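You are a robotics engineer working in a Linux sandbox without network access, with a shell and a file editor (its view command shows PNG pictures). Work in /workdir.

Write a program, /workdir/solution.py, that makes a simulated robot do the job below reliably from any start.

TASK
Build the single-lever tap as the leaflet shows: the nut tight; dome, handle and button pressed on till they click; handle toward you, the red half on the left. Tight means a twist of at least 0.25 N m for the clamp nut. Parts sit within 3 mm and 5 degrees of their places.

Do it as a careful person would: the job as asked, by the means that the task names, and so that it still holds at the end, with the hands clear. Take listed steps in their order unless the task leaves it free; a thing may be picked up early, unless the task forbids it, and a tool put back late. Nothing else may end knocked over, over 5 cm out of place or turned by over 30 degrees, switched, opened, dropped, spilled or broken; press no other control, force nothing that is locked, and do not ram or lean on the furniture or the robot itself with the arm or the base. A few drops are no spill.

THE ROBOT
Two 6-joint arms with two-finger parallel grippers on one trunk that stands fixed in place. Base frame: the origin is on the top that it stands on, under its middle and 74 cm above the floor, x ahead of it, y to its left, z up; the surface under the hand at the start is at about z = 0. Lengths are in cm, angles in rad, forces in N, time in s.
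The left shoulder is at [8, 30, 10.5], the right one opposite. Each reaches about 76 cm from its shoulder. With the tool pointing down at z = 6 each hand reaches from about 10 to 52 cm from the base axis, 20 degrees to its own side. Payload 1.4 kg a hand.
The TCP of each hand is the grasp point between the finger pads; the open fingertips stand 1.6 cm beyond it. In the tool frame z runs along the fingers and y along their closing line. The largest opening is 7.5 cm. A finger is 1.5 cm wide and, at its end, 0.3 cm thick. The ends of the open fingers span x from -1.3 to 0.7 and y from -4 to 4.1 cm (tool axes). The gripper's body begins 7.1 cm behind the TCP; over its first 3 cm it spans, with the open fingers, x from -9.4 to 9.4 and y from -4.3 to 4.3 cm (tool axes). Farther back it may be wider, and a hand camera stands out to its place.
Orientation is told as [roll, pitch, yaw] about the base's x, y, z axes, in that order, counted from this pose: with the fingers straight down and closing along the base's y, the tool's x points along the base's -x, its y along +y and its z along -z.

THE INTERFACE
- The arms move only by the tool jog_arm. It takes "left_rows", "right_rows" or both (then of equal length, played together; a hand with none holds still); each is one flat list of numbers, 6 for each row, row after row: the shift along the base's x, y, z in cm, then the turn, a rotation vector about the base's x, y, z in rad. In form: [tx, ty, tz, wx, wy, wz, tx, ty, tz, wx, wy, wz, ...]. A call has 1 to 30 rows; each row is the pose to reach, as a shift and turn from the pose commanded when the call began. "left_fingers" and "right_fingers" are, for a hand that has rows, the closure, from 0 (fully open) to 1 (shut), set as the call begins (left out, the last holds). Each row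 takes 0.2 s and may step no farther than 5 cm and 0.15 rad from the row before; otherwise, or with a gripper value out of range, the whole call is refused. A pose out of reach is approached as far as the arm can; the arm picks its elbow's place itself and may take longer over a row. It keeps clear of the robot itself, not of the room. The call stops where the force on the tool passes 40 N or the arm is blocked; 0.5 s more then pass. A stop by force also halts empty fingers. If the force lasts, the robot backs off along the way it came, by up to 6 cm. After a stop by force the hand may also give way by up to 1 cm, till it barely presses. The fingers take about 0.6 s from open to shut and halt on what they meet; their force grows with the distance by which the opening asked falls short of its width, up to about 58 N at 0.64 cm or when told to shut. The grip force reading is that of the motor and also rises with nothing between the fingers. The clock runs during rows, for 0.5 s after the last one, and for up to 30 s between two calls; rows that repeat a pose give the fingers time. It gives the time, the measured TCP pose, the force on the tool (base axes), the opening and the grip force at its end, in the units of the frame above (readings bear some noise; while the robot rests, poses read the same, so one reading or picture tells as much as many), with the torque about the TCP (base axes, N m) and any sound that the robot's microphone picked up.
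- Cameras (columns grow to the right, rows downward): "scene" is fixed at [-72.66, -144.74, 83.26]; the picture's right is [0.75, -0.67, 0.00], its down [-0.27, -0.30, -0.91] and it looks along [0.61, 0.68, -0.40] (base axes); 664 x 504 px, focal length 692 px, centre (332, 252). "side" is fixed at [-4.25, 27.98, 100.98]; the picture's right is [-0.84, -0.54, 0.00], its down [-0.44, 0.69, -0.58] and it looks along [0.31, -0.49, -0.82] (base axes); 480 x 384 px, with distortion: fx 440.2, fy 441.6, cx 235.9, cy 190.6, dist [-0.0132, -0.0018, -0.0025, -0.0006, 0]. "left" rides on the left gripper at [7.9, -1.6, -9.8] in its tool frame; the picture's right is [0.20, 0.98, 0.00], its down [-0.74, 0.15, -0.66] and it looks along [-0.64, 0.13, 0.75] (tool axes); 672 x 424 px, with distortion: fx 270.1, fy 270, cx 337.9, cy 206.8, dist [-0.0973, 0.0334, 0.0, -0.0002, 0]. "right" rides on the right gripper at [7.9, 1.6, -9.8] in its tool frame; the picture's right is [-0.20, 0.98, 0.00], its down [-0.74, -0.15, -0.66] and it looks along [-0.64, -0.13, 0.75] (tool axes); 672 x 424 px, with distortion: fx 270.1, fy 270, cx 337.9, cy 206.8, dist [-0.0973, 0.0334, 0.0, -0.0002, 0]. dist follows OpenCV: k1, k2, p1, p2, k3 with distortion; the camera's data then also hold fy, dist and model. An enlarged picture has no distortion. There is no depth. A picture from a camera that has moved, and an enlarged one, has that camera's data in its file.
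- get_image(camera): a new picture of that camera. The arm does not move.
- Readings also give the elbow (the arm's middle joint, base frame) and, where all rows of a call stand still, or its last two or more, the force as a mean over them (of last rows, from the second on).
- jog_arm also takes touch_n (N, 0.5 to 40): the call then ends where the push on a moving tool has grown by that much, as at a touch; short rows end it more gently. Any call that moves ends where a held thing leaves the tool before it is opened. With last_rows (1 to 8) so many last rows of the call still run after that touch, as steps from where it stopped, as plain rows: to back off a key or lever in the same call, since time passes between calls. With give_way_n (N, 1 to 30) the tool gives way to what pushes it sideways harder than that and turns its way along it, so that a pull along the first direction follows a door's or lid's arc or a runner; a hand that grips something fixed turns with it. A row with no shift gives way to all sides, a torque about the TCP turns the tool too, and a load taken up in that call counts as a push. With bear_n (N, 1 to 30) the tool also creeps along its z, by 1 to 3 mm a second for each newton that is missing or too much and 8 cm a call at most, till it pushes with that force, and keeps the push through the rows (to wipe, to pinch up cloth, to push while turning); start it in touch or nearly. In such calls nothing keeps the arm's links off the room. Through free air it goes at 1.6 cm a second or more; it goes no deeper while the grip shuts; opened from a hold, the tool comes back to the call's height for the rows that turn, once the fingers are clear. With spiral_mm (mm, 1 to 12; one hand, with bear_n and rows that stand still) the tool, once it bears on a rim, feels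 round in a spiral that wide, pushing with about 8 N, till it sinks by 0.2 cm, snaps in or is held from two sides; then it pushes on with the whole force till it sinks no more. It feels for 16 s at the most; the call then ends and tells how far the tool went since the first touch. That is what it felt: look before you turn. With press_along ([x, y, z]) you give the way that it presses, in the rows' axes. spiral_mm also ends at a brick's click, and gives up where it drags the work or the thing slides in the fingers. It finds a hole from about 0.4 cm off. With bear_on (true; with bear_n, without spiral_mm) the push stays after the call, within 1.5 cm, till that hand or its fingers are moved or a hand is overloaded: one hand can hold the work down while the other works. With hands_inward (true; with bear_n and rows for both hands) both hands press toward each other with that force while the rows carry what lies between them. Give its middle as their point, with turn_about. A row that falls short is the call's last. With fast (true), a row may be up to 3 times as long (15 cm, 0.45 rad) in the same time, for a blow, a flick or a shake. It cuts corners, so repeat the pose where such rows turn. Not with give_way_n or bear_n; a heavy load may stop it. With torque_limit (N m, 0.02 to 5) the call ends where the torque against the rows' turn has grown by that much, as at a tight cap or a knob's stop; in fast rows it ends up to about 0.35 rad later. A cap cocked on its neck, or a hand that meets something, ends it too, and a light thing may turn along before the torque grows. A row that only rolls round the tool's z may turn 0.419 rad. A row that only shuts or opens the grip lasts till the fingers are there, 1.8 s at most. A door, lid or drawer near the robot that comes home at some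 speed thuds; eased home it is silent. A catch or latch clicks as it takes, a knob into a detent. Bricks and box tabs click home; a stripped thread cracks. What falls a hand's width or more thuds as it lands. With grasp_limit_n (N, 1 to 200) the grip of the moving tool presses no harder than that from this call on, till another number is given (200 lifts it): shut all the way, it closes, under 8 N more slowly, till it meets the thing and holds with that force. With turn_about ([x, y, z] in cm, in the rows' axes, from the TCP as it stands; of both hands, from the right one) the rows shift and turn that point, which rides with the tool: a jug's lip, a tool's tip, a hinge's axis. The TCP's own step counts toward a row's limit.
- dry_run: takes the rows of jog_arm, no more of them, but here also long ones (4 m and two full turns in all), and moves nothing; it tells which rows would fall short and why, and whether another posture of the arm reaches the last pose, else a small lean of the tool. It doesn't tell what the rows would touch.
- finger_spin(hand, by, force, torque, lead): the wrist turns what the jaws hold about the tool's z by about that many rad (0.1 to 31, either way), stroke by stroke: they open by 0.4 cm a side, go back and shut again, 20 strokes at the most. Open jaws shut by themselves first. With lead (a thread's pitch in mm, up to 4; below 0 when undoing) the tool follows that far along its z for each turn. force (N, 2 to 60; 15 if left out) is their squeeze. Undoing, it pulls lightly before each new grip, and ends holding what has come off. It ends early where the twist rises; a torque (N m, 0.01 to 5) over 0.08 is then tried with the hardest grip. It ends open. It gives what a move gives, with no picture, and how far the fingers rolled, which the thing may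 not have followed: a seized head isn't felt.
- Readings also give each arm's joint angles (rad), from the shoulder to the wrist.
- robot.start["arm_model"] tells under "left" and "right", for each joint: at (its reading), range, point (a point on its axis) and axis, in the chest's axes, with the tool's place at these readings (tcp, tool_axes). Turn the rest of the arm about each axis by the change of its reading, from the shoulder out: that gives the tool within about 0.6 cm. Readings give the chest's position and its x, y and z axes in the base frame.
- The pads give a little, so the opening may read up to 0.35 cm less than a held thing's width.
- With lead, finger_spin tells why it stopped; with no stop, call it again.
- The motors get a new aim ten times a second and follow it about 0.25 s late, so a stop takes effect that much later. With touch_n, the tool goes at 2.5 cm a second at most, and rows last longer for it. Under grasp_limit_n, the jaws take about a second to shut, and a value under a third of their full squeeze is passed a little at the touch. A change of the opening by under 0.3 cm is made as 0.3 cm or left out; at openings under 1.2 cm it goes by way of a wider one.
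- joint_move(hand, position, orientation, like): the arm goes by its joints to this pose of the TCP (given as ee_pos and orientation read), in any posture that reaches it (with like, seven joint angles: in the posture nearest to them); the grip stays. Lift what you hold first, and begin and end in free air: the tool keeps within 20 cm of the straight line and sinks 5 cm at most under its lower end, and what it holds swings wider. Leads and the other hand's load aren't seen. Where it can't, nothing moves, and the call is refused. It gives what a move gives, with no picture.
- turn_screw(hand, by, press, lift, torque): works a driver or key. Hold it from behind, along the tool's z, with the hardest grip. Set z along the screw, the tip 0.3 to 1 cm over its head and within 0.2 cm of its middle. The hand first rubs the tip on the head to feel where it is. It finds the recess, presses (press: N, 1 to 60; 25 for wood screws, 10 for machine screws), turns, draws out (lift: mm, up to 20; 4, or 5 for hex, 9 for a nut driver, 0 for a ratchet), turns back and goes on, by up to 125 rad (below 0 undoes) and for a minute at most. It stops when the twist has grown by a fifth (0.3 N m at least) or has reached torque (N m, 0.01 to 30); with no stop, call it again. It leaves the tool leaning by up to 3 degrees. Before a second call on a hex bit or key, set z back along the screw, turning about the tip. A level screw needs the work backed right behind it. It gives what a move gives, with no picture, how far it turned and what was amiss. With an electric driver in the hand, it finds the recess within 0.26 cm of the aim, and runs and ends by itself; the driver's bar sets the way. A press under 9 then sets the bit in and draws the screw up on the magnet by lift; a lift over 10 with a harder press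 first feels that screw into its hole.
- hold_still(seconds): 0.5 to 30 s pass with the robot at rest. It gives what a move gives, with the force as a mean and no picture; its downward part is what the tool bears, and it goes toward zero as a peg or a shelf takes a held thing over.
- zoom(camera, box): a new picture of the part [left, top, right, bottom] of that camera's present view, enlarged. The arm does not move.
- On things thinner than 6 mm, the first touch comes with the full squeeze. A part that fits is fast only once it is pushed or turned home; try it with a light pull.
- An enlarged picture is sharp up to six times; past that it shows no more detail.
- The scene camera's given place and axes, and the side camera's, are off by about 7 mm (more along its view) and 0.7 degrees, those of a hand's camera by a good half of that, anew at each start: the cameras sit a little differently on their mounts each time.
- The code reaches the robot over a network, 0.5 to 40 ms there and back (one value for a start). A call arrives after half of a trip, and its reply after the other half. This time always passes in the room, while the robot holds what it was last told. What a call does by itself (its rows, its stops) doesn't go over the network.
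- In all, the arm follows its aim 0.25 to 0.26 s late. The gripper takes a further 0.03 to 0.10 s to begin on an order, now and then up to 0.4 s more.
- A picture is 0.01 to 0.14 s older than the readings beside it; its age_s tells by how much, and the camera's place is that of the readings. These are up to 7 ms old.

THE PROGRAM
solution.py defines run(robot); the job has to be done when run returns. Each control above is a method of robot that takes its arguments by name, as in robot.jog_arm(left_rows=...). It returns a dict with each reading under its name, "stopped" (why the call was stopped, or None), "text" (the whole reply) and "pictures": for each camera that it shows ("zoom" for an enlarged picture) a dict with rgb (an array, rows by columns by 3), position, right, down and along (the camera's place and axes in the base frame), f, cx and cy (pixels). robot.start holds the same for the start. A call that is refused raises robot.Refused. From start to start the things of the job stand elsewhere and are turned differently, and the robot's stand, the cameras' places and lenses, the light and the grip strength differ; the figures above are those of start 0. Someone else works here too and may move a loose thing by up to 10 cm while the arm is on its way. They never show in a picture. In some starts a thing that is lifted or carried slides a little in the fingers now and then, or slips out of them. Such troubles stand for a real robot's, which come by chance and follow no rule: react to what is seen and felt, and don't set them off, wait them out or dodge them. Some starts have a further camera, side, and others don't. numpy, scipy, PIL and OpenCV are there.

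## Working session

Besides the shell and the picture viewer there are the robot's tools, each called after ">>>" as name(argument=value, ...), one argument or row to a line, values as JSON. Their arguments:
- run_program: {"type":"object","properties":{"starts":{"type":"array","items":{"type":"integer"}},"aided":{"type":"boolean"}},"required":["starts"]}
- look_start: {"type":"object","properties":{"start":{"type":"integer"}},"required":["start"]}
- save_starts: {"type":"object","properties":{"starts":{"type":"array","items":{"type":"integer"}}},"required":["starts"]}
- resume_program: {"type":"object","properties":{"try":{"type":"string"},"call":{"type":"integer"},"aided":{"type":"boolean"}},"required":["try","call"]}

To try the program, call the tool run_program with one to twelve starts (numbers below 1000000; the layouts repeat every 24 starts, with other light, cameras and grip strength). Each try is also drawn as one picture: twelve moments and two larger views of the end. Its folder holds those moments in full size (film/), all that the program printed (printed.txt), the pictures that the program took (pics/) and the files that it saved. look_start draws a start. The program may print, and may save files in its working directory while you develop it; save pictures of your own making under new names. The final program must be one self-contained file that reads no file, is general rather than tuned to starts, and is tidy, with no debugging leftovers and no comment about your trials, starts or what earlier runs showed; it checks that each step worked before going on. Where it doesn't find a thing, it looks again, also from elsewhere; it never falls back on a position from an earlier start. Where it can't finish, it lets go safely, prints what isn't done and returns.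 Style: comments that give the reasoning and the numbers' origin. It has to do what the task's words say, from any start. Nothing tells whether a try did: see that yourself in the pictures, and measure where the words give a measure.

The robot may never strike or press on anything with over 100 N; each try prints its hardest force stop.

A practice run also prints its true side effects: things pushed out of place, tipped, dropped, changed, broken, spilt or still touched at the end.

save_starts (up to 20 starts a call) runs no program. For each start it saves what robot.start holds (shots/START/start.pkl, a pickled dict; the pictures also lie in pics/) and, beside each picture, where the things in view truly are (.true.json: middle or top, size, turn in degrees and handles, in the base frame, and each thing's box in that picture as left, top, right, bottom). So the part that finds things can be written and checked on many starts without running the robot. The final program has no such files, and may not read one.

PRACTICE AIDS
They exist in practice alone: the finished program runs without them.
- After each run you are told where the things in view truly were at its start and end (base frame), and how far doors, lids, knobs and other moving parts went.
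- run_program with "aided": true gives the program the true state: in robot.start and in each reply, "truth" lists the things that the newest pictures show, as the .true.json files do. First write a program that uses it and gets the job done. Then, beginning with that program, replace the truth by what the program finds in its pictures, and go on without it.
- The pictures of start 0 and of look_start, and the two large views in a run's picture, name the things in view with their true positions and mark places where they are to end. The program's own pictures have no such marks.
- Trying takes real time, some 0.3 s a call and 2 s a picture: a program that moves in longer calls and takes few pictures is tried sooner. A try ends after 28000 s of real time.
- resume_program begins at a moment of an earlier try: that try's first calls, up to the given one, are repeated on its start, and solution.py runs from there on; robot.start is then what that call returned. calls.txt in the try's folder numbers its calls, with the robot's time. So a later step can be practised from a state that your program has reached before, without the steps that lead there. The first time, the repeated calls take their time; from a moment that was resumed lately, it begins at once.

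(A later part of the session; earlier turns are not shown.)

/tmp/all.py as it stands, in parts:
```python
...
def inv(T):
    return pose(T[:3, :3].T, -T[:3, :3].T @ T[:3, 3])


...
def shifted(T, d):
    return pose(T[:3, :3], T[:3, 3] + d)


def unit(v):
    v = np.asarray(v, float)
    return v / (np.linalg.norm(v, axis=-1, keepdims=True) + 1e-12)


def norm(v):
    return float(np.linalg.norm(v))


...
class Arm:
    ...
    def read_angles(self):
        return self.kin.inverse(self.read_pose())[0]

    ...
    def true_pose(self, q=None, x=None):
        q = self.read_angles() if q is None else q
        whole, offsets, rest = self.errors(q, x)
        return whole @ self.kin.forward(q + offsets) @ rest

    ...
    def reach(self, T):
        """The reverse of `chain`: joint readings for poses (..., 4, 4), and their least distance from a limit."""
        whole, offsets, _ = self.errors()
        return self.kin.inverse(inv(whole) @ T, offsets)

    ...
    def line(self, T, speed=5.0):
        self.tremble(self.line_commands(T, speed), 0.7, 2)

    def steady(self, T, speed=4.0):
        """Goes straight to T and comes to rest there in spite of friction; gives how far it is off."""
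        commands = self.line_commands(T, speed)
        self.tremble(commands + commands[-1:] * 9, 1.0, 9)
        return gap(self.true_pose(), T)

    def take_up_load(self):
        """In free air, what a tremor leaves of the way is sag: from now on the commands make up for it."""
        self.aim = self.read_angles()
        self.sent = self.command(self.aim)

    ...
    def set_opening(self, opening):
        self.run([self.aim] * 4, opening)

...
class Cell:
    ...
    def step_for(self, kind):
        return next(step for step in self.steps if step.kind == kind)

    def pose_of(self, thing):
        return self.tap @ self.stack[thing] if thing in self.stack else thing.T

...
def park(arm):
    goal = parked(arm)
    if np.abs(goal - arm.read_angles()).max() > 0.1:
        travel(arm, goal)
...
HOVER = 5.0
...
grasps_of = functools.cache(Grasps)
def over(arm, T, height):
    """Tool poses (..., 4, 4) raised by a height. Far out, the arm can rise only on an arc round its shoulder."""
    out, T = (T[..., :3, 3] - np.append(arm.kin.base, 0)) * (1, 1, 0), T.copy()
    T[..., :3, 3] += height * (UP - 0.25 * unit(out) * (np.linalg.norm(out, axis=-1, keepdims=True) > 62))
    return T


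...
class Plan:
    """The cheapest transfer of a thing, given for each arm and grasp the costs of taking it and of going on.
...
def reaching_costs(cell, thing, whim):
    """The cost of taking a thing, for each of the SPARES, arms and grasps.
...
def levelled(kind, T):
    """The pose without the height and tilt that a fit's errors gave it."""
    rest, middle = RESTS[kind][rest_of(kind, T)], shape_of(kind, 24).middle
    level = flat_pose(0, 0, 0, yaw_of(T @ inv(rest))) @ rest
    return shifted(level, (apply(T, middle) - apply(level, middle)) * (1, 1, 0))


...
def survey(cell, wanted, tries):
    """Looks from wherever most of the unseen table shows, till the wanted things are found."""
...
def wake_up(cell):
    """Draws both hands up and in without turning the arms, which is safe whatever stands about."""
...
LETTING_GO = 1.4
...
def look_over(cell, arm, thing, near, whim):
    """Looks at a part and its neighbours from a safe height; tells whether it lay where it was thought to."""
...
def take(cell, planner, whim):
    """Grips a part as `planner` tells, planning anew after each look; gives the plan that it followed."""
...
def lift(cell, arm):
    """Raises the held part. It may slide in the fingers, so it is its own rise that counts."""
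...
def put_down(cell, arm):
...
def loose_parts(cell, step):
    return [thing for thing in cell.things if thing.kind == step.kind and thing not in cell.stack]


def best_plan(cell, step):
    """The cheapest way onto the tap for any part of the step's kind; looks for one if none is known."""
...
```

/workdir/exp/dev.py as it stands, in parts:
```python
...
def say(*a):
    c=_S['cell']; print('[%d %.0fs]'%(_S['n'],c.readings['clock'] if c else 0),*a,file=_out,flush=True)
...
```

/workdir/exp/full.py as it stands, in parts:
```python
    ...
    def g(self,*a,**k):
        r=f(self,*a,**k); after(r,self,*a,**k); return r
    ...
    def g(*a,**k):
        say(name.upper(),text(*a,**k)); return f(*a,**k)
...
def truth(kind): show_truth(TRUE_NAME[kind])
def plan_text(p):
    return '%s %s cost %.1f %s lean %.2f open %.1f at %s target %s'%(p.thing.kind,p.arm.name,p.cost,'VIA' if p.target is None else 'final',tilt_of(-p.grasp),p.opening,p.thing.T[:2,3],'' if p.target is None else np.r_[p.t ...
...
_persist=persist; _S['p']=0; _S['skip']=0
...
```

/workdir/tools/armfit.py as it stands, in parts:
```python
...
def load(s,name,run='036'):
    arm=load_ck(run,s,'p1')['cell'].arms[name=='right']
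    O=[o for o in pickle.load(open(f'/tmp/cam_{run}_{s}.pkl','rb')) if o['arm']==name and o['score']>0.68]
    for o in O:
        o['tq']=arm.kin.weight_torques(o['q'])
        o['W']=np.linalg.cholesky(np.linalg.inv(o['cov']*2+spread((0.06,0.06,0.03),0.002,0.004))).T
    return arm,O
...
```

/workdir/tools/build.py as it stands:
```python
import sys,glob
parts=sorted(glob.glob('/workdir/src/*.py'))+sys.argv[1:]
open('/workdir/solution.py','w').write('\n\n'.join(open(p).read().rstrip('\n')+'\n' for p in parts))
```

>>> run_program(
  starts=[8047,8052,8053,8054,8055,8056,8057,8058,8059,8060,8061,8062],
)

```text
start 8047: the program ran to its end; ended at 914 s after 496 calls; force stops 0; side effects: none; picture: runs/059_start8047/film.png
truly, at the start (base frame, cm): base ring middle [2.3, -15.7, 0.6], turned -159.0 degrees; glide ring middle [11.8, -3.2, 1.8], turned 53.0 degrees; tap spout middle [23.8, -27.0, 2.6], turned -112.0 degrees; glide ring middle [19.1, -8.6, 1.8], turned 53.0 degrees; tap cartridge middle [50.5, -28.1, 3.0], turned -65.0 degrees; clamp nut middle [39.9, -43.7, 1.3], turned -60.0 degrees; dome cover middle [66.8, -51.8, 1.8], turned -165.0 degrees; tap handle middle [46.2, -58.3, 1.7], turned -59.0 degrees; red and blue button middle [42.0, -32.4, 0.5], turned 75.0 degrees; single-lever tap leaflet middle [55.9, -10.9, 13.3], turned -39.0 degrees; peg board middle [20.8, 6.0, 2.9], turned -45.0 degrees; ribbed board middle [15.5, -5.9, 0.8], turned -37.0 degrees
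truly, at the end (base frame, cm): base ring middle [37.1, -20.1, 2.3], turned -135.0 degrees; glide ring middle [37.2, -20.2, 8.4], turned 127.0 degrees; tap spout middle [31.7, -25.5, 7.7], turned -45.0 degrees; glide ring middle [37.1, -20.1, 3.1], turned 8.0 degrees; tap cartridge middle [37.0, -20.3, 11.0], turned -45.0 degrees; clamp nut middle [37.1, -20.2, 10.5], turned -37.0 degrees; dome cover middle [37.1, -20.2, 10.4], turned -129.0 degrees; tap handle middle [34.9, -22.4, 14.4], turned -44.0 degrees; red and blue button middle [37.1, -20.2, 15.2], turned -44.0 degrees; peg board middle [20.8, 6.0, 2.9], turned -45.0 degrees; ribbed board middle [15.5, -5.9, 0.8], turned -37.0 degrees
base ring: the fingers didn't shut on the base ring
dome: stopped in row 5 (right hand): the arm was blocked; the commanded pose is now the measured one
The tap is built.

start 8052: the program ran to its end; ended at 997 s after 528 calls; force stops 0; side effects: none; picture: runs/059_start8052/film.png
truly, at the start (base frame, cm): base ring middle [38.6, 9.8, 0.6], turned 22.0 degrees; glide ring middle [56.9, 45.9, 1.8], turned -54.0 degrees; tap spout middle [33.5, 27.9, 2.2], turned 151.0 degrees; glide ring middle [49.6, 40.5, 1.8], turned -54.0 degrees; tap cartridge middle [46.7, 11.5, 3.0], turned -134.0 degrees; clamp nut middle [22.8, -1.8, 1.3], turned -147.0 degrees; dome cover middle [9.9, -7.2, 1.8], turned -45.0 degrees; tap handle middle [16.4, 15.4, 1.7], turned -69.0 degrees; red and blue button middle [11.6, 3.0, 0.5], turned 157.0 degrees; ribbed board middle [53.2, 43.2, 0.8], turned -144.0 degrees; peg board middle [62.6, 35.7, 2.9], turned -135.0 degrees; single-lever tap leaflet middle [64.1, 5.6, 13.3], turned -135.0 degrees
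truly, at the end (base frame, cm): base ring middle [36.4, 19.4, 2.3], turned 38.0 degrees; glide ring middle [36.4, 19.5, 8.3], turned -52.0 degrees; tap spout middle [30.9, 24.7, 7.7], turned -133.0 degrees; glide ring middle [36.4, 19.5, 3.1], turned -36.0 degrees; tap cartridge middle [36.2, 19.6, 11.0], turned -136.0 degrees; clamp nut middle [36.4, 19.4, 10.5], turned -125.0 degrees; dome cover middle [36.4, 19.4, 10.4], turned -98.0 degrees; tap handle middle [34.2, 21.7, 14.4], turned -135.0 degrees; red and blue button middle [36.3, 19.5, 15.2], turned -134.0 degrees; ribbed board middle [53.2, 43.2, 0.8], turned -144.0 degrees
The tap is built.

start 8053: the program ran to its end; ended at 914 s after 488 calls; force stops 0; side effects: none; picture: runs/059_start8053/film.png
truly, at the start (base frame, cm): base ring middle [25.7, 3.9, 0.6], turned -47.0 degrees; glide ring middle [30.3, 33.1, 1.8], turned 17.0 degrees; tap spout middle [48.9, 32.2, 3.2], turned -137.0 degrees; glide ring middle [33.0, 24.5, 1.8], turned 17.0 degrees; tap cartridge middle [22.8, -5.7, 3.0], turned -179.0 degrees; clamp nut middle [32.5, -22.0, 1.3], turned -135.0 degrees; dome cover middle [23.9, -13.0, 1.8], turned 47.0 degrees; tap handle middle [43.1, -20.5, 1.7], turned -4.0 degrees; red and blue button middle [34.5, -33.3, 0.5], turned -24.0 degrees; peg board middle [44.4, 28.0, 2.9], turned -87.0 degrees; ribbed board middle [31.6, 28.8, 0.8], turned -73.0 degrees; single-lever tap leaflet middle [61.1, -15.9, 13.3], turned -98.0 degrees
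truly, at the end (base frame, cm): base ring middle [37.0, -5.5, 2.3], turned -68.0 degrees; glide ring middle [37.0, -5.5, 3.1], turned -58.0 degrees; tap spout middle [29.4, -5.6, 7.7], turned -90.0 degrees; glide ring middle [37.0, -5.5, 8.4], turned 1.0 degrees; tap cartridge middle [36.8, -5.5, 11.0], turned -91.0 degrees; clamp nut middle [37.0, -5.5, 10.5], turned -120.0 degrees; dome cover middle [37.0, -5.5, 10.4], turned 1.0 degrees; tap handle middle [33.8, -5.5, 14.4], turned -90.0 degrees; red and blue button middle [36.9, -5.5, 15.2], turned -90.0 degrees; ribbed board middle [31.6, 28.8, 0.8], turned -73.0 degrees; peg board middle [44.4, 28.0, 2.9], turned -87.0 degrees
The tap is built.

start 8054: the program ran to its end; ended at 1053 s after 518 calls; force stops 0; side effects: none; picture: runs/059_start8054/film.png
truly, at the start (base frame, cm): base ring middle [20.5, -16.8, 0.6], turned 155.0 degrees; glide ring middle [14.6, 18.8, 1.8], turned -31.0 degrees; tap spout middle [40.6, 25.7, 2.6], turned -132.0 degrees; glide ring middle [10.0, 11.0, 1.8], turned -31.0 degrees; tap cartridge middle [24.1, -37.1, 3.0], turned 39.0 degrees; clamp nut middle [45.6, -14.6, 1.3], turned 21.0 degrees; dome cover middle [37.9, -28.2, 1.8], turned 165.0 degrees; tap handle middle [54.0, -38.6, 1.7], turned 100.0 degrees; red and blue button middle [43.6, -45.4, 0.5], turned 15.0 degrees; peg board middle [39.5, 22.3, 2.9], turned -60.0 degrees; single-lever tap leaflet middle [61.4, -8.5, 13.3], turned -91.0 degrees; ribbed board middle [12.3, 14.9, 0.8], turned -121.0 degrees
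truly, at the end (base frame, cm): base ring middle [32.0, -10.4, 2.3], turned 171.0 degrees; glide ring middle [31.9, -10.5, 8.3], turned -135.0 degrees; tap spout middle [24.4, -10.7, 7.7], turned -89.0 degrees; glide ring middle [32.0, -10.5, 3.1], turned -121.0 degrees; tap cartridge middle [31.8, -10.5, 11.0], turned -90.0 degrees; clamp nut middle [32.0, -10.5, 10.5], turned 10.0 degrees; dome cover middle [32.0, -10.5, 10.4], turned -172.0 degrees; tap handle middle [28.8, -10.5, 14.4], turned -90.0 degrees; red and blue button middle [31.9, -10.5, 15.2], turned -90.0 degrees; ribbed board middle [12.3, 14.9, 0.8], turned -121.0 degrees; peg board middle [39.5, 22.3, 2.9], turned -60.0 degrees
handle: the handle isn't where it was
The tap is built.

start 8055: the program ran to its end; ended at 997 s after 512 calls; force stops 0; side effects: none; picture: runs/059_start8055/film.png
truly, at the start (base frame, cm): base ring middle [29.9, -1.9, 0.6], turned 94.0 degrees; glide ring middle [15.5, 13.4, 1.8], turned 12.0 degrees; tap spout middle [46.7, 30.6, 2.5], turned 93.0 degrees; glide ring middle [17.3, 4.6, 1.8], turned 12.0 degrees; tap cartridge middle [26.0, -22.3, 3.0], turned -49.0 degrees; clamp nut middle [51.4, -16.3, 1.3], turned 8.0 degrees; dome cover middle [34.6, -27.2, 1.8], turned -119.0 degrees; tap handle middle [16.1, -38.5, 1.7], turned -23.0 degrees; red and blue button middle [19.0, -55.3, 0.5], turned -176.0 degrees; peg board middle [41.3, 19.8, 2.9], turned -98.0 degrees; single-lever tap leaflet middle [66.2, -18.7, 13.3], turned -91.0 degrees; ribbed board middle [16.4, 9.0, 0.8], turned -78.0 degrees
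truly, at the end (base frame, cm): base ring middle [37.0, -15.5, 2.3], turned 68.0 degrees; glide ring middle [37.1, -15.5, 3.1], turned 7.0 degrees; tap spout middle [29.4, -15.4, 7.7], turned -91.0 degrees; glide ring middle [37.0, -15.5, 8.4], turned -30.0 degrees; tap cartridge middle [36.8, -15.5, 11.0], turned -91.0 degrees; clamp nut middle [37.0, -15.5, 10.5], turned -19.0 degrees; dome cover middle [37.0, -15.5, 10.4], turned -132.0 degrees; tap handle middle [33.8, -15.6, 14.4], turned -89.0 degrees; red and blue button middle [36.9, -15.5, 15.2], turned -90.0 degrees; ribbed board middle [16.4, 9.0, 0.8], turned -78.0 degrees; peg board middle [41.3, 19.8, 2.9], turned -98.0 degrees
The tap is built.

start 8056: the program ran to its end; ended at 978 s after 496 calls; force stops 0; side effects: none; picture: runs/059_start8056/film.png
truly, at the start (base frame, cm): base ring middle [25.8, -9.5, 0.6], turned 8.0 degrees; glide ring middle [14.7, 18.2, 1.8], turned 33.0 degrees; tap spout middle [42.4, 39.0, 2.8], turned -88.0 degrees; glide ring middle [19.5, 10.6, 1.8], turned 33.0 degrees; tap cartridge middle [55.3, -33.8, 3.0], turned 113.0 degrees; clamp nut middle [28.2, -18.2, 1.3], turned 127.0 degrees; dome cover middle [24.5, -33.0, 1.8], turned -174.0 degrees; tap handle middle [42.0, -24.3, 1.7], turned 95.0 degrees; red and blue button middle [24.0, -40.0, 0.5], turned 69.0 degrees; peg board middle [40.6, 30.4, 2.9], turned -88.0 degrees; ribbed board middle [17.1, 14.4, 0.8], turned -57.0 degrees; single-lever tap leaflet middle [59.1, 4.5, 13.3], turned -97.0 degrees
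truly, at the end (base frame, cm): base ring middle [36.9, -5.5, 2.3], turned -8.0 degrees; glide ring middle [37.0, -5.5, 8.4], turned -75.0 degrees; tap spout middle [29.4, -5.6, 7.7], turned -89.0 degrees; glide ring middle [37.0, -5.4, 3.1], turned 7.0 degrees; tap cartridge middle [36.8, -5.5, 11.0], turned -90.0 degrees; clamp nut middle [37.0, -5.5, 10.5], turned 120.0 degrees; dome cover middle [37.0, -5.5, 10.4], turned -152.0 degrees; tap handle middle [33.8, -5.5, 14.4], turned -91.0 degrees; red and blue button middle [37.0, -5.5, 15.2], turned -91.0 degrees; ribbed board middle [17.1, 14.4, 0.8], turned -57.0 degrees; peg board middle [40.6, 30.4, 2.9], turned -88.0 degrees
cartridge: the cartridge isn't where it was
The tap is built.

start 8057: the program ran to its end; ended at 896 s after 482 calls; force stops 0; side effects: none; picture: runs/059_start8057/film.png
truly, at the start (base frame, cm): base ring middle [51.2, 24.4, 0.6], turned -110.0 degrees; glide ring middle [49.2, 45.7, 1.8], turned -43.0 degrees; tap spout middle [29.3, 28.2, 2.6], turned -70.0 degrees; glide ring middle [43.1, 39.1, 1.8], turned -43.0 degrees; tap cartridge middle [28.4, 8.8, 3.0], turned -135.0 degrees; clamp nut middle [-4.9, 16.0, 1.3], turned 157.0 degrees; dome cover middle [8.4, -10.8, 1.8], turned 177.0 degrees; tap handle middle [38.8, 11.1, 1.7], turned -156.0 degrees; red and blue button middle [13.2, -4.9, 0.5], turned -178.0 degrees; ribbed board middle [46.2, 42.4, 0.8], turned -133.0 degrees; peg board middle [62.6, 35.7, 2.9], turned -135.0 degrees; single-lever tap leaflet middle [50.9, -3.1, 13.3], turned -130.0 degrees
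truly, at the end (base frame, cm): base ring middle [36.5, 19.5, 2.3], turned -135.0 degrees; glide ring middle [36.4, 19.4, 8.3], turned -114.0 degrees; tap spout middle [31.0, 24.8, 7.7], turned -135.0 degrees; glide ring middle [36.4, 19.5, 3.1], turned -44.0 degrees; tap cartridge middle [36.2, 19.6, 11.0], turned -136.0 degrees; clamp nut middle [36.4, 19.4, 10.5], turned -167.0 degrees; dome cover middle [36.4, 19.4, 10.4], turned -90.0 degrees; tap handle middle [34.2, 21.7, 14.4], turned -136.0 degrees; red and blue button middle [36.4, 19.5, 15.2], turned -135.0 degrees; single-lever tap leaflet middle [50.9, -3.1, 13.3], turned -130.0 degrees; ribbed board middle [46.5, 42.0, 0.8], turned -136.0 degrees
handle: the fingers met something on their way to the handle
handle: the handle isn't where it was
The tap is built.

start 8058: the program ran to its end; ended at 1090 s after 564 calls; force stops 0; side effects: none; picture: runs/059_start8058/film.png
truly, at the start (base frame, cm): base ring middle [43.5, -16.3, 0.6], turned -155.0 degrees; glide ring middle [71.4, 8.9, 1.8], turned -81.0 degrees; tap spout middle [42.8, 5.3, 2.6], turned -66.0 degrees; glide ring middle [62.6, 7.5, 1.8], turned -81.0 degrees; tap cartridge middle [29.5, -5.0, 3.0], turned -20.0 degrees; clamp nut middle [33.9, -17.8, 1.3], turned 102.0 degrees; dome cover middle [23.7, 5.5, 1.8], turned -140.0 degrees; tap handle middle [22.9, -18.3, 1.7], turned 158.0 degrees; red and blue button middle [18.2, 16.0, 0.5], turned -83.0 degrees; single-lever tap leaflet middle [46.1, -36.1, 13.3], turned 180.0 degrees; ribbed board middle [67.0, 8.2, 0.8], turned -171.0 degrees; peg board middle [74.5, -14.0, 2.9], turned -180.0 degrees
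truly, at the end (base frame, cm): base ring middle [44.5, -7.0, 2.3], turned -68.0 degrees; glide ring middle [44.5, -6.9, 8.3], turned -150.0 degrees; tap spout middle [44.6, 0.6, 7.7], turned 180.0 degrees; glide ring middle [44.5, -7.1, 3.1], turned -82.0 degrees; tap cartridge middle [44.5, -6.9, 11.0], turned -180.0 degrees; clamp nut middle [44.5, -7.0, 10.5], turned 89.0 degrees; dome cover middle [44.5, -7.0, 10.4], turned -169.0 degrees; tap handle middle [44.5, -3.9, 14.4], turned -180.0 degrees; red and blue button middle [44.5, -7.1, 15.2], turned -180.0 degrees; single-lever tap leaflet middle [46.1, -36.1, 13.3], turned 180.0 degrees
The tap is built.

start 8059: the program ran to its end; ended at 979 s after 514 calls; force stops 0; side effects: none; picture: runs/059_start8059/film.png
truly, at the start (base frame, cm): base ring middle [26.4, 27.2, 0.6], turned 165.0 degrees; glide ring middle [28.7, 49.3, 1.8], turned -35.0 degrees; tap spout middle [17.9, 12.3, 2.6], turned -52.0 degrees; glide ring middle [23.5, 41.9, 1.8], turned -35.0 degrees; tap cartridge middle [20.5, -2.5, 3.0], turned 179.0 degrees; clamp nut middle [44.8, -5.6, 1.3], turned -108.0 degrees; dome cover middle [56.0, -16.6, 1.8], turned -126.0 degrees; tap handle middle [44.9, 16.4, 1.7], turned 177.0 degrees; red and blue button middle [29.9, -5.5, 0.5], turned 91.0 degrees; peg board middle [44.0, 44.5, 2.9], turned -90.0 degrees; ribbed board middle [26.1, 45.6, 0.8], turned -125.0 degrees; single-lever tap leaflet middle [64.0, 14.2, 13.3], turned -91.0 degrees
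truly, at the end (base frame, cm): base ring middle [37.0, 14.5, 2.3], turned 120.0 degrees; glide ring middle [37.0, 14.5, 8.3], turned -37.0 degrees; tap spout middle [29.4, 14.6, 7.7], turned -90.0 degrees; glide ring middle [37.0, 14.5, 3.1], turned -53.0 degrees; tap cartridge middle [36.8, 14.5, 11.0], turned -91.0 degrees; clamp nut middle [37.0, 14.5, 10.5], turned -118.0 degrees; dome cover middle [37.0, 14.5, 10.4], turned -90.0 degrees; tap handle middle [33.8, 14.5, 14.4], turned -90.0 degrees; red and blue button middle [36.9, 14.5, 15.2], turned -91.0 degrees; ribbed board middle [26.1, 45.6, 0.8], turned -125.0 degrees; peg board middle [44.0, 44.5, 2.9], turned -90.0 degrees
nut: stopped in row 6 (left hand): the held thing left the tool; the commanded pose is now the measured one
handle: stopped in row 30 (left hand): the held thing left the tool; the commanded pose is now the measured one
The tap is built.

start 8060: the program ran to its end; ended at 821 s after 431 calls; force stops 0; side effects: none; picture: runs/059_start8060/film.png
truly, at the start (base frame, cm): base ring middle [24.3, 27.9, 0.6], turned 141.0 degrees; glide ring middle [45.3, 50.4, 1.8], turned -41.0 degrees; tap spout middle [60.3, 34.5, 5.8], turned 163.0 degrees; glide ring middle [39.5, 43.5, 1.8], turned -41.0 degrees; tap cartridge middle [19.5, -0.1, 3.0], turned 35.0 degrees; clamp nut middle [19.7, 20.1, 1.3], turned 139.0 degrees; dome cover middle [4.4, 10.3, 1.8], turned 47.0 degrees; tap handle middle [30.7, 2.0, 1.7], turned 0.0 degrees; red and blue button middle [25.2, 8.7, 0.5], turned 155.0 degrees; ribbed board middle [42.4, 46.9, 0.8], turned -131.0 degrees; peg board middle [60.0, 33.4, 2.9], turned -107.0 degrees; single-lever tap leaflet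 middle [55.3, -0.2, 13.3], turned -135.0 degrees
truly, at the end (base frame, cm): base ring middle [36.4, 19.5, 2.3], turned 173.0 degrees; glide ring middle [36.4, 19.5, 8.4], turned -67.0 degrees; tap spout middle [31.0, 24.8, 7.7], turned -135.0 degrees; glide ring middle [36.4, 19.4, 3.1], turned -38.0 degrees; tap cartridge middle [36.2, 19.6, 11.0], turned -135.0 degrees; clamp nut middle [36.4, 19.4, 10.5], turned 86.0 degrees; dome cover middle [36.4, 19.4, 10.4], turned -98.0 degrees; tap handle middle [34.1, 21.7, 14.4], turned -135.0 degrees; red and blue button middle [36.3, 19.5, 15.2], turned -135.0 degrees; ribbed board middle [42.4, 46.9, 0.8], turned -131.0 degrees; single-lever tap leaflet middle [55.3, -0.2, 13.3], turned -135.0 degrees
The tap is built.

start 8061: the program ran to its end; ended at 1061 s after 534 calls; force stops 0; side effects: none; picture: runs/059_start8061/film.png
truly, at the start (base frame, cm): base ring middle [25.0, 11.7, 0.6], turned 87.0 degrees; glide ring middle [21.7, 36.4, 1.8], turned -9.0 degrees; tap spout middle [46.6, 7.9, 2.6], turned -18.0 degrees; glide ring middle [20.2, 27.5, 1.8], turned -9.0 degrees; tap cartridge middle [28.0, 19.2, 3.0], turned -83.0 degrees; clamp nut middle [54.8, -26.0, 1.3], turned 172.0 degrees; dome cover middle [41.3, -20.5, 1.8], turned 167.0 degrees; tap handle middle [52.3, 27.2, 1.7], turned -179.0 degrees; red and blue button middle [22.4, 18.6, 0.5], turned -16.0 degrees; peg board middle [44.0, 44.5, 2.9], turned -90.0 degrees; ribbed board middle [21.0, 32.0, 0.8], turned -99.0 degrees; single-lever tap leaflet middle [65.9, 14.5, 13.3], turned -90.0 degrees
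truly, at the end (base frame, cm): base ring middle [37.0, 14.5, 2.3], turned 113.0 degrees; glide ring middle [37.0, 14.5, 3.1], turned -29.0 degrees; tap spout middle [29.4, 14.5, 7.7], turned -90.0 degrees; glide ring middle [36.9, 14.5, 8.3], turned -142.0 degrees; tap cartridge middle [36.8, 14.5, 11.0], turned -90.0 degrees; clamp nut middle [37.0, 14.5, 10.5], turned -104.0 degrees; dome cover middle [37.0, 14.5, 10.4], turned -159.0 degrees; tap handle middle [33.8, 14.6, 14.4], turned -91.0 degrees; red and blue button middle [36.9, 14.5, 15.2], turned -90.0 degrees; ribbed board middle [21.0, 32.0, 0.8], turned -99.0 degrees; peg board middle [44.0, 44.5, 2.9], turned -90.0 degrees
The tap is built.

start 8062: the program ran to its end; ended at 893 s after 460 calls; force stops 0; side effects: none; picture: runs/059_start8062/film.png
truly, at the start (base frame, cm): base ring middle [45.0, 33.3, 0.6], turned 26.0 degrees; glide ring middle [39.0, 45.8, 1.8], turned -62.0 degrees; tap spout middle [65.1, 39.2, 3.2], turned -145.0 degrees; glide ring middle [31.0, 41.6, 1.8], turned -62.0 degrees; tap cartridge middle [7.2, -11.0, 3.0], turned 104.0 degrees; clamp nut middle [19.3, 23.2, 1.3], turned 143.0 degrees; dome cover middle [17.4, 10.0, 1.8], turned 166.0 degrees; tap handle middle [29.1, 10.8, 1.7], turned -138.0 degrees; red and blue button middle [12.1, -8.6, 0.5], turned -133.0 degrees; ribbed board middle [35.0, 43.7, 0.8], turned -152.0 degrees; peg board middle [62.9, 45.3, 2.9], turned -153.0 degrees; single-lever tap leaflet middle [50.5, 1.5, 13.3], turned -130.0 degrees
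truly, at the end (base frame, cm): base ring middle [32.9, 23.0, 2.3], turned 8.0 degrees; glide ring middle [32.9, 23.0, 8.4], turned -60.0 degrees; tap spout middle [27.4, 28.3, 7.7], turned -135.0 degrees; glide ring middle [32.9, 23.0, 3.1], turned -37.0 degrees; tap cartridge middle [32.7, 23.1, 11.0], turned -135.0 degrees; clamp nut middle [32.9, 23.0, 10.5], turned 75.0 degrees; dome cover middle [32.9, 23.0, 10.4], turned -150.0 degrees; tap handle middle [30.6, 25.2, 14.4], turned -136.0 degrees; red and blue button middle [32.8, 23.0, 15.2], turned -135.0 degrees; ribbed board middle [35.0, 43.7, 0.8], turned -152.0 degrees; single-lever tap leaflet middle [50.5, 1.5, 13.3], turned -130.0 degrees
The tap is built.
```

View /workdir/runs/059_start8047/film.png

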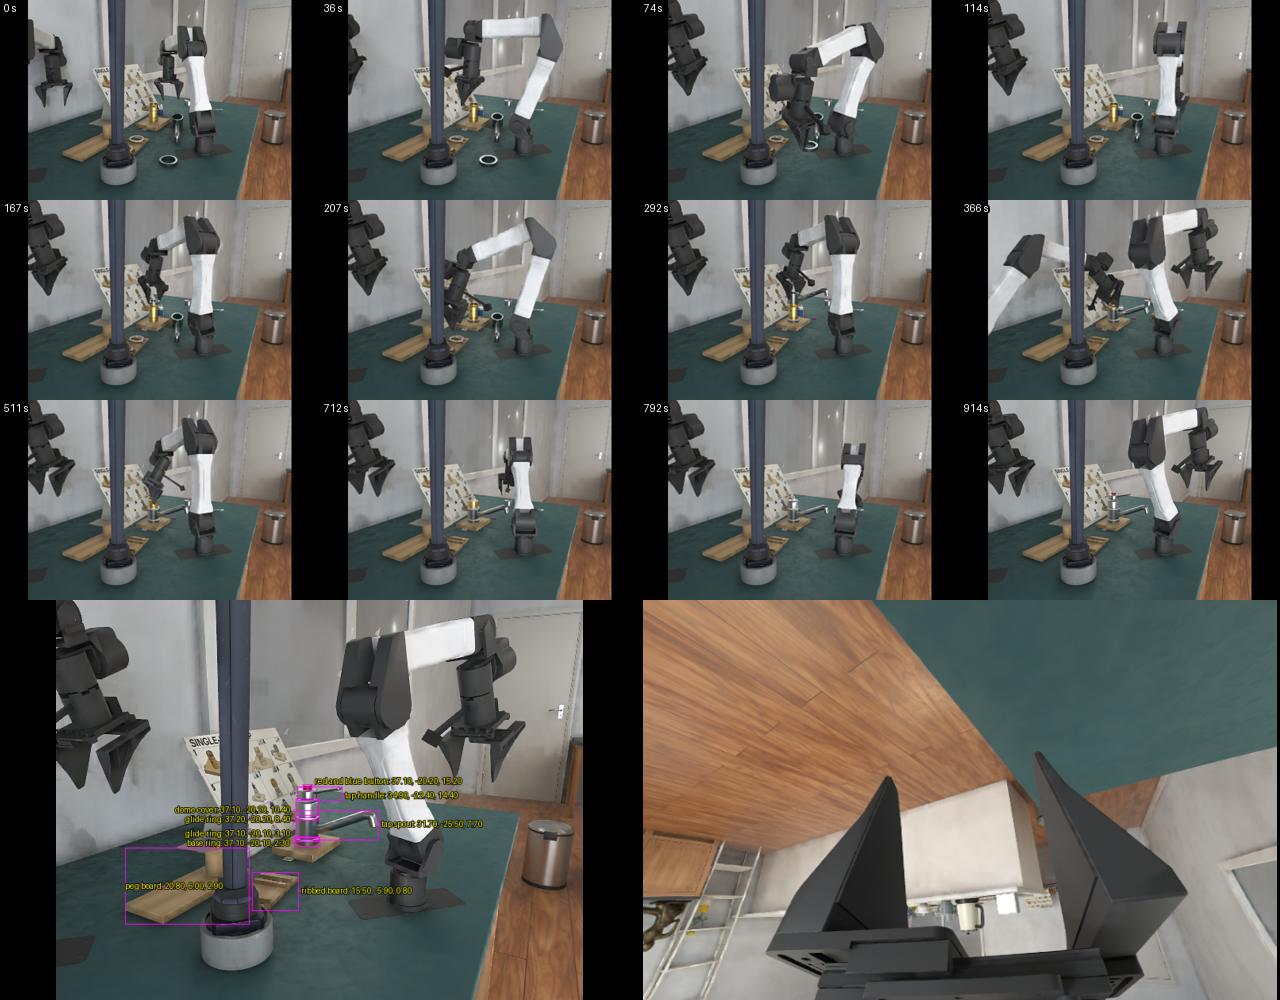

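```bash
cd /workdir && cat exp/full.py | head -70; cat exp/short2.py; grep -n "def wake_up" -A16 src/*.py | cut -d- -f3-
```

```text
def wrap_method(cls,name,after):
    f=getattr(cls,name)
    def g(self,*a,**k):
        r=f(self,*a,**k); after(r,self,*a,**k); return r
    setattr(cls,name,g)
def announced(name,text):
    f=globals()[name]
    def g(*a,**k):
        say(name.upper(),text(*a,**k)); return f(*a,**k)
    globals()[name]=g
TRUE_NAME={v:k for k,v in KINDS.items()}
def truth(kind): show_truth(TRUE_NAME[kind])
def plan_text(p):
    return '%s %s cost %.1f %s lean %.2f open %.1f at %s target %s'%(p.thing.kind,p.arm.name,p.cost,'VIA' if p.target is None else 'final',tilt_of(-p.grasp),p.opening,p.thing.T[:2,3],'' if p.target is None else np.r_[p.target[:3,3],yaw_of(p.target)])
logged('best_plan',lambda r,*a: say('plan',plan_text(r)))
announced('grip',lambda cell,plan: plan_text(plan))
logged('grip',lambda r,cell,plan: say('gripped',r,plan.arm.opening,plan.arm.reading('grasp_force'),plan.arm.read_angles(),g6(gap(inv(plan.arm.in_hand),plan.grasp)) if r else ''))
logged('locate',lambda r,cell,arm,thing,whole: (say('located',thing.kind,'off %.2f'%r,cell.pose_of(thing)[:3,3]),truth(thing.kind)))
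logged('inspect',lambda r,cell,arm,thing,*a: (say('inspected',thing.kind,r,g6(gap(cell.stack[thing],np.eye(4)))),truth(thing.kind)))
logged('examine',lambda f,cell,arm,kind,*a: 'locate' in (sys._getframe(2).f_code.co_name,sys._getframe(3).f_code.co_name) and keep(f.view,shape_of(kind),f,kind,'LOCATE'))
logged('look_in_hand',lambda r,cell,arm: truth(arm.held.kind))
announced('put_down',lambda cell,arm: arm.held.kind)
logged('choose_place',lambda r,cell,arm: say('place',r[:3,3],'tilt %.2f yaw %.2f'%(tilt_of(r),yaw_of(r)),'tool lean %.2f'%tilt_of(-r@inv(arm.in_hand))))
announced('let_go',lambda cell,arm,on_tap=None: '%s %s'%(arm.held.kind,(arm.true_pose()@arm.in_hand)[:3,3]))
announced('swivel',lambda cell,step,yaw: '%s %.2f'%(step.kind,yaw))
logged('under_spout',lambda r,cell,thing: r and say('UNDER SPOUT',thing.kind))
announced('survey',lambda cell,wanted,tries: [t.kind for t in wanted][:2])
logged('go_to_view',lambda r,cell,arm,thing,*a: say('view',thing.kind,arm.name,arm.true_pose()[:3,3],'lean %.2f'%tilt_of(-arm.true_pose())))
wrap_method(Arm,'steady',lambda r,self,*a: say('  steady',g6(r)))
def fstate(self):
    return 'z %.2f %s F %s M %s op %.2f'%(self.height,g6(gap(self.arm.held_pose,self.goal(self.height)))[[0,1,3,4,5]],self.arm.reading('ft_force'),self.arm.reading('wrist_torque'),self.arm.opening)
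wrap_method(Fitting,'see',lambda r,self,*a,**k: say('  see',fstate(self)))
wrap_method(Fitting,'play',lambda r,self,h,f=0,t=0,**k: say('  play to %.2f F %.0f turn %.2f:'%(np.ravel(h)[-1],np.ravel(f)[-1],np.ravel(t)[-1]),fstate(self)))
for _n in ('approach','slide_on','press','tighten','swivel'):
    def _w(n):
        f=getattr(Fitting,n)
        def g(self,*a):
            say(n.upper(),self.step.kind,*a); f(self,*a); say('done',n,self.step.secured); truth(self.step.kind)
        setattr(Fitting,n,g)
    _w(_n)
_init=Setback.__init__
def _sb(self,*a): _init(self,*a); say('SETBACK',*a)
Setback.__init__=_sb
_persist=persist; _S['p']=0; _S['skip']=0
def persist(cell,step,action):
    _S['p']+=1
    if _S['p']<_S['skip']: return True
    checkpoint('p%d'%_S['p'],dict(cell=cell,p=_S['p']))
    say('CAL',cell.calibration.x[-3:],cell.calibration.x[:6]*100,cell.calibration.x[27:33]*100)
    say('=====',action.__name__,step.kind); r=_persist(cell,step,action); say('RESULT',action.__name__,step.kind,r,'whim',step.whim,'cpu %.0f'%time.process_time()); return r
_run=run
def run(robot):
    global Cell,wake_up,survey
    st=resumed(robot)
    if st:
        cell=_S['cell']=st['cell']; cell.readings=robot.start; _S['skip']=st['p']; real=survey
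        cell.disturbed=True
        for s in cell.steps: s.__dict__.setdefault('whim',0.0)
        for t in cell.things:
            t.__dict__.setdefault('tumbled',False)
            if t.kind in open('/workdir/forget.txt').read().split(','): t.quality,t.tumbled,t.blur,t.T=0.0,True,5.0,flat_pose(t.T[0,3]+3,t.T[1,3]-2)
        def first(*a):
            global survey
            survey=real
        wake_up=lambda cell: None; survey=first
        undone=build(cell); withdraw(cell); print(undone)
    else: _run(robot)
    say('END')
def snap(arm,tag,radius=16):
    cell=arm.cell; ims=[]
_persist2=persist
def persist(cell,step,action):
    return _persist2(cell,step,action) if _S['p']<4 else False
src/j_survey.py:278:def wake_up(cell):
    """Draws both hands up and in without turning the arms, which is safe whatever stands about."""
    for arm in cell.arms:
        if arm.fit_mount(cell.robot.start["pictures"][arm.name]) < 0.6:
            arm.fit_mount(cell.call("get_image", camera=arm.name)["pictures"][arm.name])
        up = arm.kin.inverse(shifted(arm.read_pose(), (-1.5, 0, 4)))[0]
        arm.run(path_through(arm, [arm.aim, up, tucked(arm, up[0])], 3.2)[0], opening=0)
    for arm in cell.arms:
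        scan(cell, arm)
```

```bash
cd /workdir && python - <<'EOF'
import json,glob,math
for run in ('058','059'):
    r=[]
    for f in glob.glob(f'runs/{run}_start8047/pics/*.json'):
        if 'true' in f or '/000_' in f: continue
        d=json.load(open(f)); p=d.get('position')
        if p and p[2]<25: r.append((round(math.hypot(p[0]-6,p[1]+30),1),[round(x,1) for x in p],f.split('/')[-1]))
    print(run,sorted([x for x in r if x[1][1]<-35])[-3:])
EOF
cat > exp/far.py <<'EOF'
def build(cell):
    wake_up(cell); survey(cell,cell.things,12); cell.disturbed=True
    step=cell.step_for('dome'); thing=loose_parts(cell,step)[0]; g=grasps_of('dome')
    only=np.where((g.style<0)&(g.cost>6.5),0,np.inf)*np.ones((2,1))
    plan=take(cell,lambda: Plan(cell,thing,reaching_costs(cell,thing,0),only),0); arm=plan.arm
    say('FORCED',plan_text(plan)); T=cell.pose_of(thing); lift(cell,arm)
    out=np.r_[unit(T[:2,3]-arm.kin.base),0]
    T=shifted(T,out*(70.2-norm(T[:2,3]-arm.kin.base))); tool=T@inv(arm.in_hand)
    say('margin',arm.reach(tool)[1])
    arm.steady(over(arm,tool,HOVER)); arm.take_up_load(); arm.steady(over(arm,tool,1.5)); arm.take_up_load(); arm.steady(tool)
    thing_pose=arm.held_pose; arm.set_opening(arm.held_width+LETTING_GO); arm.held=None; thing.T=levelled('dome',thing_pose)
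    arm.line(over(arm,arm.true_pose(),HOVER)); park(arm); say('SET OUT',thing.T[:3,3]); truth('dome')
    def fetch(cell,step):
        plan=take(cell,lambda: best_plan(cell,step),step.whim); truth('dome'); lift(cell,plan.arm); put_down(cell,plan.arm)
        look_over(cell,plan.arm,thing,plan.arm.read_angles(),0); say('FETCHED',plan_text(best_plan(cell,step))); return True
    say('RESULT',_persist(cell,step,fetch))
    return ['experiment']
EOF
python tools/build.py exp/dev.py exp/full.py exp/far.py && python -c "import solution"
```

```text
058 [(50.8, [54.3, -45.7, 8.3], '416_zoom.json'), (50.8, [54.3, -45.7, 8.3], '417_zoom.json'), (50.8, [54.4, -45.6, 8.3], '414_zoom.json')]
059 [(41.5, [45.9, -41.3, 13.8], '441_zoom.json'), (50.5, [54.2, -45.0, 7.9], '449_zoom.json'), (50.8, [54.4, -45.7, 8.2], '444_zoom.json')]
```

>>> run_program(
  starts=[8047,7015,8071,8095],
  aided=true,
)

```text
start 8047: the program ran to its end; ended at 162 s after 108 calls; force stops 0; side effects: none; picture: runs/060_start8047/film.png
truly, at the start (base frame, cm): base ring middle [2.3, -15.7, 0.6], turned -159.0 degrees; glide ring middle [11.8, -3.2, 1.8], turned 53.0 degrees; tap spout middle [23.8, -27.0, 2.6], turned -112.0 degrees; glide ring middle [19.1, -8.6, 1.8], turned 53.0 degrees; tap cartridge middle [50.5, -28.1, 3.0], turned -65.0 degrees; clamp nut middle [39.9, -43.7, 1.3], turned -60.0 degrees; dome cover middle [66.8, -51.8, 1.8], turned -165.0 degrees; tap handle middle [46.2, -58.3, 1.7], turned -59.0 degrees; red and blue button middle [42.0, -32.4, 0.5], turned 75.0 degrees; single-lever tap leaflet middle [55.9, -10.9, 13.3], turned -39.0 degrees; peg board middle [20.8, 6.0, 2.9], turned -45.0 degrees; ribbed board middle [15.5, -5.9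, 0.8], turned -37.0 degrees
truly, at the end (base frame, cm): base ring middle [2.3, -15.7, 0.6], turned -159.0 degrees; glide ring middle [11.8, -3.2, 1.8], turned 53.0 degrees; tap spout middle [23.8, -27.0, 2.6], turned -112.0 degrees; glide ring middle [19.1, -8.6, 1.8], turned 53.0 degrees; tap cartridge middle [50.5, -28.1, 3.0], turned -65.0 degrees; clamp nut middle [39.9, -43.7, 1.3], turned -60.0 degrees; dome cover middle [74.9, -55.1, 1.8], turned -151.0 degrees; tap handle middle [46.2, -58.3, 1.7], turned -59.0 degrees; peg board middle [20.8, 6.0, 2.9], turned -45.0 degrees; ribbed board middle [15.5, -5.9, 0.8], turned -37.0 degrees
dome: no hand can get at the dome
dome: no hand can get at the dome
dome: no hand can get at the dome
dome: no hand can get at the dome
dome: the fingers didn't shut on the dome
dome: no hand can get at the dome
dome: no hand can get at the dome
dome: no hand can get at the dome
dome: no hand can get at the dome
Not done: experiment.

start 7015: the program ran to its end; ended at 118 s after 89 calls; force stops 0; side effects: none; picture: runs/060_start7015/film.png
truly, at the start (base frame, cm): base ring middle [2.3, -15.7, 0.6], turned -159.0 degrees; glide ring middle [11.8, -3.2, 1.8], turned 53.0 degrees; tap spout middle [23.8, -27.0, 2.6], turned -112.0 degrees; glide ring middle [19.1, -8.6, 1.8], turned 53.0 degrees; tap cartridge middle [50.5, -28.1, 3.0], turned -65.0 degrees; clamp nut middle [39.9, -43.7, 1.3], turned -60.0 degrees; dome cover middle [66.8, -51.8, 1.8], turned -165.0 degrees; tap handle middle [46.2, -58.3, 1.7], turned -59.0 degrees; red and blue button middle [42.0, -32.4, 0.5], turned 75.0 degrees; single-lever tap leaflet middle [55.9, -10.9, 13.3], turned -39.0 degrees; peg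 board middle [20.8, 6.0, 2.9], turned -45.0 degrees; ribbed board middle [15.5, -5.9, 0.8], turned -37.0 degrees
truly, at the end (base frame, cm): base ring middle [2.3, -15.7, 0.6], turned -159.0 degrees; glide ring middle [11.8, -3.2, 1.8], turned 53.0 degrees; tap spout middle [23.8, -27.0, 2.6], turned -112.0 degrees; glide ring middle [19.1, -8.6, 1.8], turned 53.0 degrees; tap cartridge middle [50.5, -28.1, 3.0], turned -65.0 degrees; clamp nut middle [39.9, -43.7, 1.3], turned -60.0 degrees; dome cover middle [72.3, -53.6, 1.8], turned -165.0 degrees; tap handle middle [46.2, -58.3, 1.7], turned -59.0 degrees; peg board middle [20.8, 6.0, 2.9], turned -45.0 degrees; ribbed board middle [15.5, -5.9, 0.8], turned -37.0 degrees
dome: no hand can get at the dome
dome: no hand can get at the dome
dome: no hand can get at the dome
dome: no hand can get at the dome
dome: no hand can get at the dome
dome: no hand can get at the dome
dome: no hand can get at the dome
dome: no hand can get at the dome
dome: no hand can get at the dome
Not done: experiment.

start 8071: the program ran to its end; ended at 138 s after 103 calls; force stops 0; side effects: none; picture: runs/060_start8071/film.png
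truly, at the start (base frame, cm): base ring middle [2.3, -15.7, 0.6], turned -159.0 degrees; glide ring middle [11.8, -3.2, 1.8], turned 53.0 degrees; tap spout middle [23.8, -27.0, 2.6], turned -112.0 degrees; glide ring middle [19.1, -8.6, 1.8], turned 53.0 degrees; tap cartridge middle [50.5, -28.1, 3.0], turned -65.0 degrees; clamp nut middle [39.9, -43.7, 1.3], turned -60.0 degrees; dome cover middle [66.8, -51.8, 1.8], turned -165.0 degrees; tap handle middle [46.2, -58.3, 1.7], turned -59.0 degrees; red and blue button middle [42.0, -32.4, 0.5], turned 75.0 degrees; single-lever tap leaflet middle [55.9, -10.9, 13.3], turned -39.0 degrees; peg board middle [20.8, 6.0, 2.9], turned -45.0 degrees; ribbed board middle [15.5, -5.9, 0.8], turned -37.0 degrees
truly, at the end (base frame, cm): base ring middle [2.3, -15.7, 0.6], turned -159.0 degrees; glide ring middle [11.8, -3.2, 1.8], turned 53.0 degrees; tap spout middle [23.8, -27.0, 2.6], turned -112.0 degrees; glide ring middle [19.1, -8.6, 1.8], turned 53.0 degrees; tap cartridge middle [50.5, -28.1, 3.0], turned -65.0 degrees; clamp nut middle [39.9, -43.7, 1.3], turned -60.0 degrees; dome cover middle [72.7, -54.2, 1.8], turned -165.0 degrees; tap handle middle [46.2, -58.3, 1.7], turned -59.0 degrees; red and blue button middle [42.0, -32.4, 0.5], turned 75.0 degrees; peg board middle [20.8, 6.0, 2.9], turned -45.0 degrees; ribbed board middle [15.5, -5.9, 0.8], turned -37.0 degrees
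dome: no hand can get at the dome
dome: no hand can get at the dome
dome: no hand can get at the dome
dome: no hand can get at the dome
dome: no hand can get at the dome
dome: no hand can get at the dome
dome: no hand can get at the dome
dome: no hand can get at the dome
dome: no hand can get at the dome
Not done: experiment.

start 8095: the program ran to its end; ended at 189 s after 107 calls; force stops 0; side effects: none; picture: runs/060_start8095/film.png
truly, at the start (base frame, cm): base ring middle [2.3, -15.7, 0.6], turned -159.0 degrees; glide ring middle [11.8, -3.2, 1.8], turned 53.0 degrees; tap spout middle [23.8, -27.0, 2.6], turned -112.0 degrees; glide ring middle [19.1, -8.6, 1.8], turned 53.0 degrees; tap cartridge middle [50.5, -28.1, 3.0], turned -65.0 degrees; clamp nut middle [39.9, -43.7, 1.3], turned -60.0 degrees; dome cover middle [66.8, -51.8, 1.8], turned -165.0 degrees; tap handle middle [46.2, -58.3, 1.7], turned -59.0 degrees; red and blue button middle [42.0, -32.4, 0.5], turned 75.0 degrees; single-lever tap leaflet middle [55.9, -10.9, 13.3], turned -39.0 degrees; peg board middle [20.8, 6.0, 2.9], turned -45.0 degrees; ribbed board middle [15.5, -5.9, 0.8], turned -37.0 degrees
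truly, at the end (base frame, cm): base ring middle [2.3, -15.7, 0.6], turned -159.0 degrees; glide ring middle [11.8, -3.2, 1.8], turned 53.0 degrees; tap spout middle [23.8, -27.0, 2.6], turned -112.0 degrees; glide ring middle [19.1, -8.6, 1.8], turned 53.0 degrees; tap cartridge middle [50.5, -28.1, 3.0], turned -65.0 degrees; clamp nut middle [39.9, -43.7, 1.3], turned -60.0 degrees; dome cover middle [50.4, -46.2, 1.8], turned -161.0 degrees; tap handle middle [46.2, -58.3, 1.7], turned -59.0 degrees; red and blue button middle [42.0, -32.4, 0.5], turned 75.0 degrees; peg board middle [20.8, 6.0, 2.9], turned -45.0 degrees; ribbed board middle [15.5, -5.9, 0.8], turned -37.0 degrees
Not done: experiment.
```

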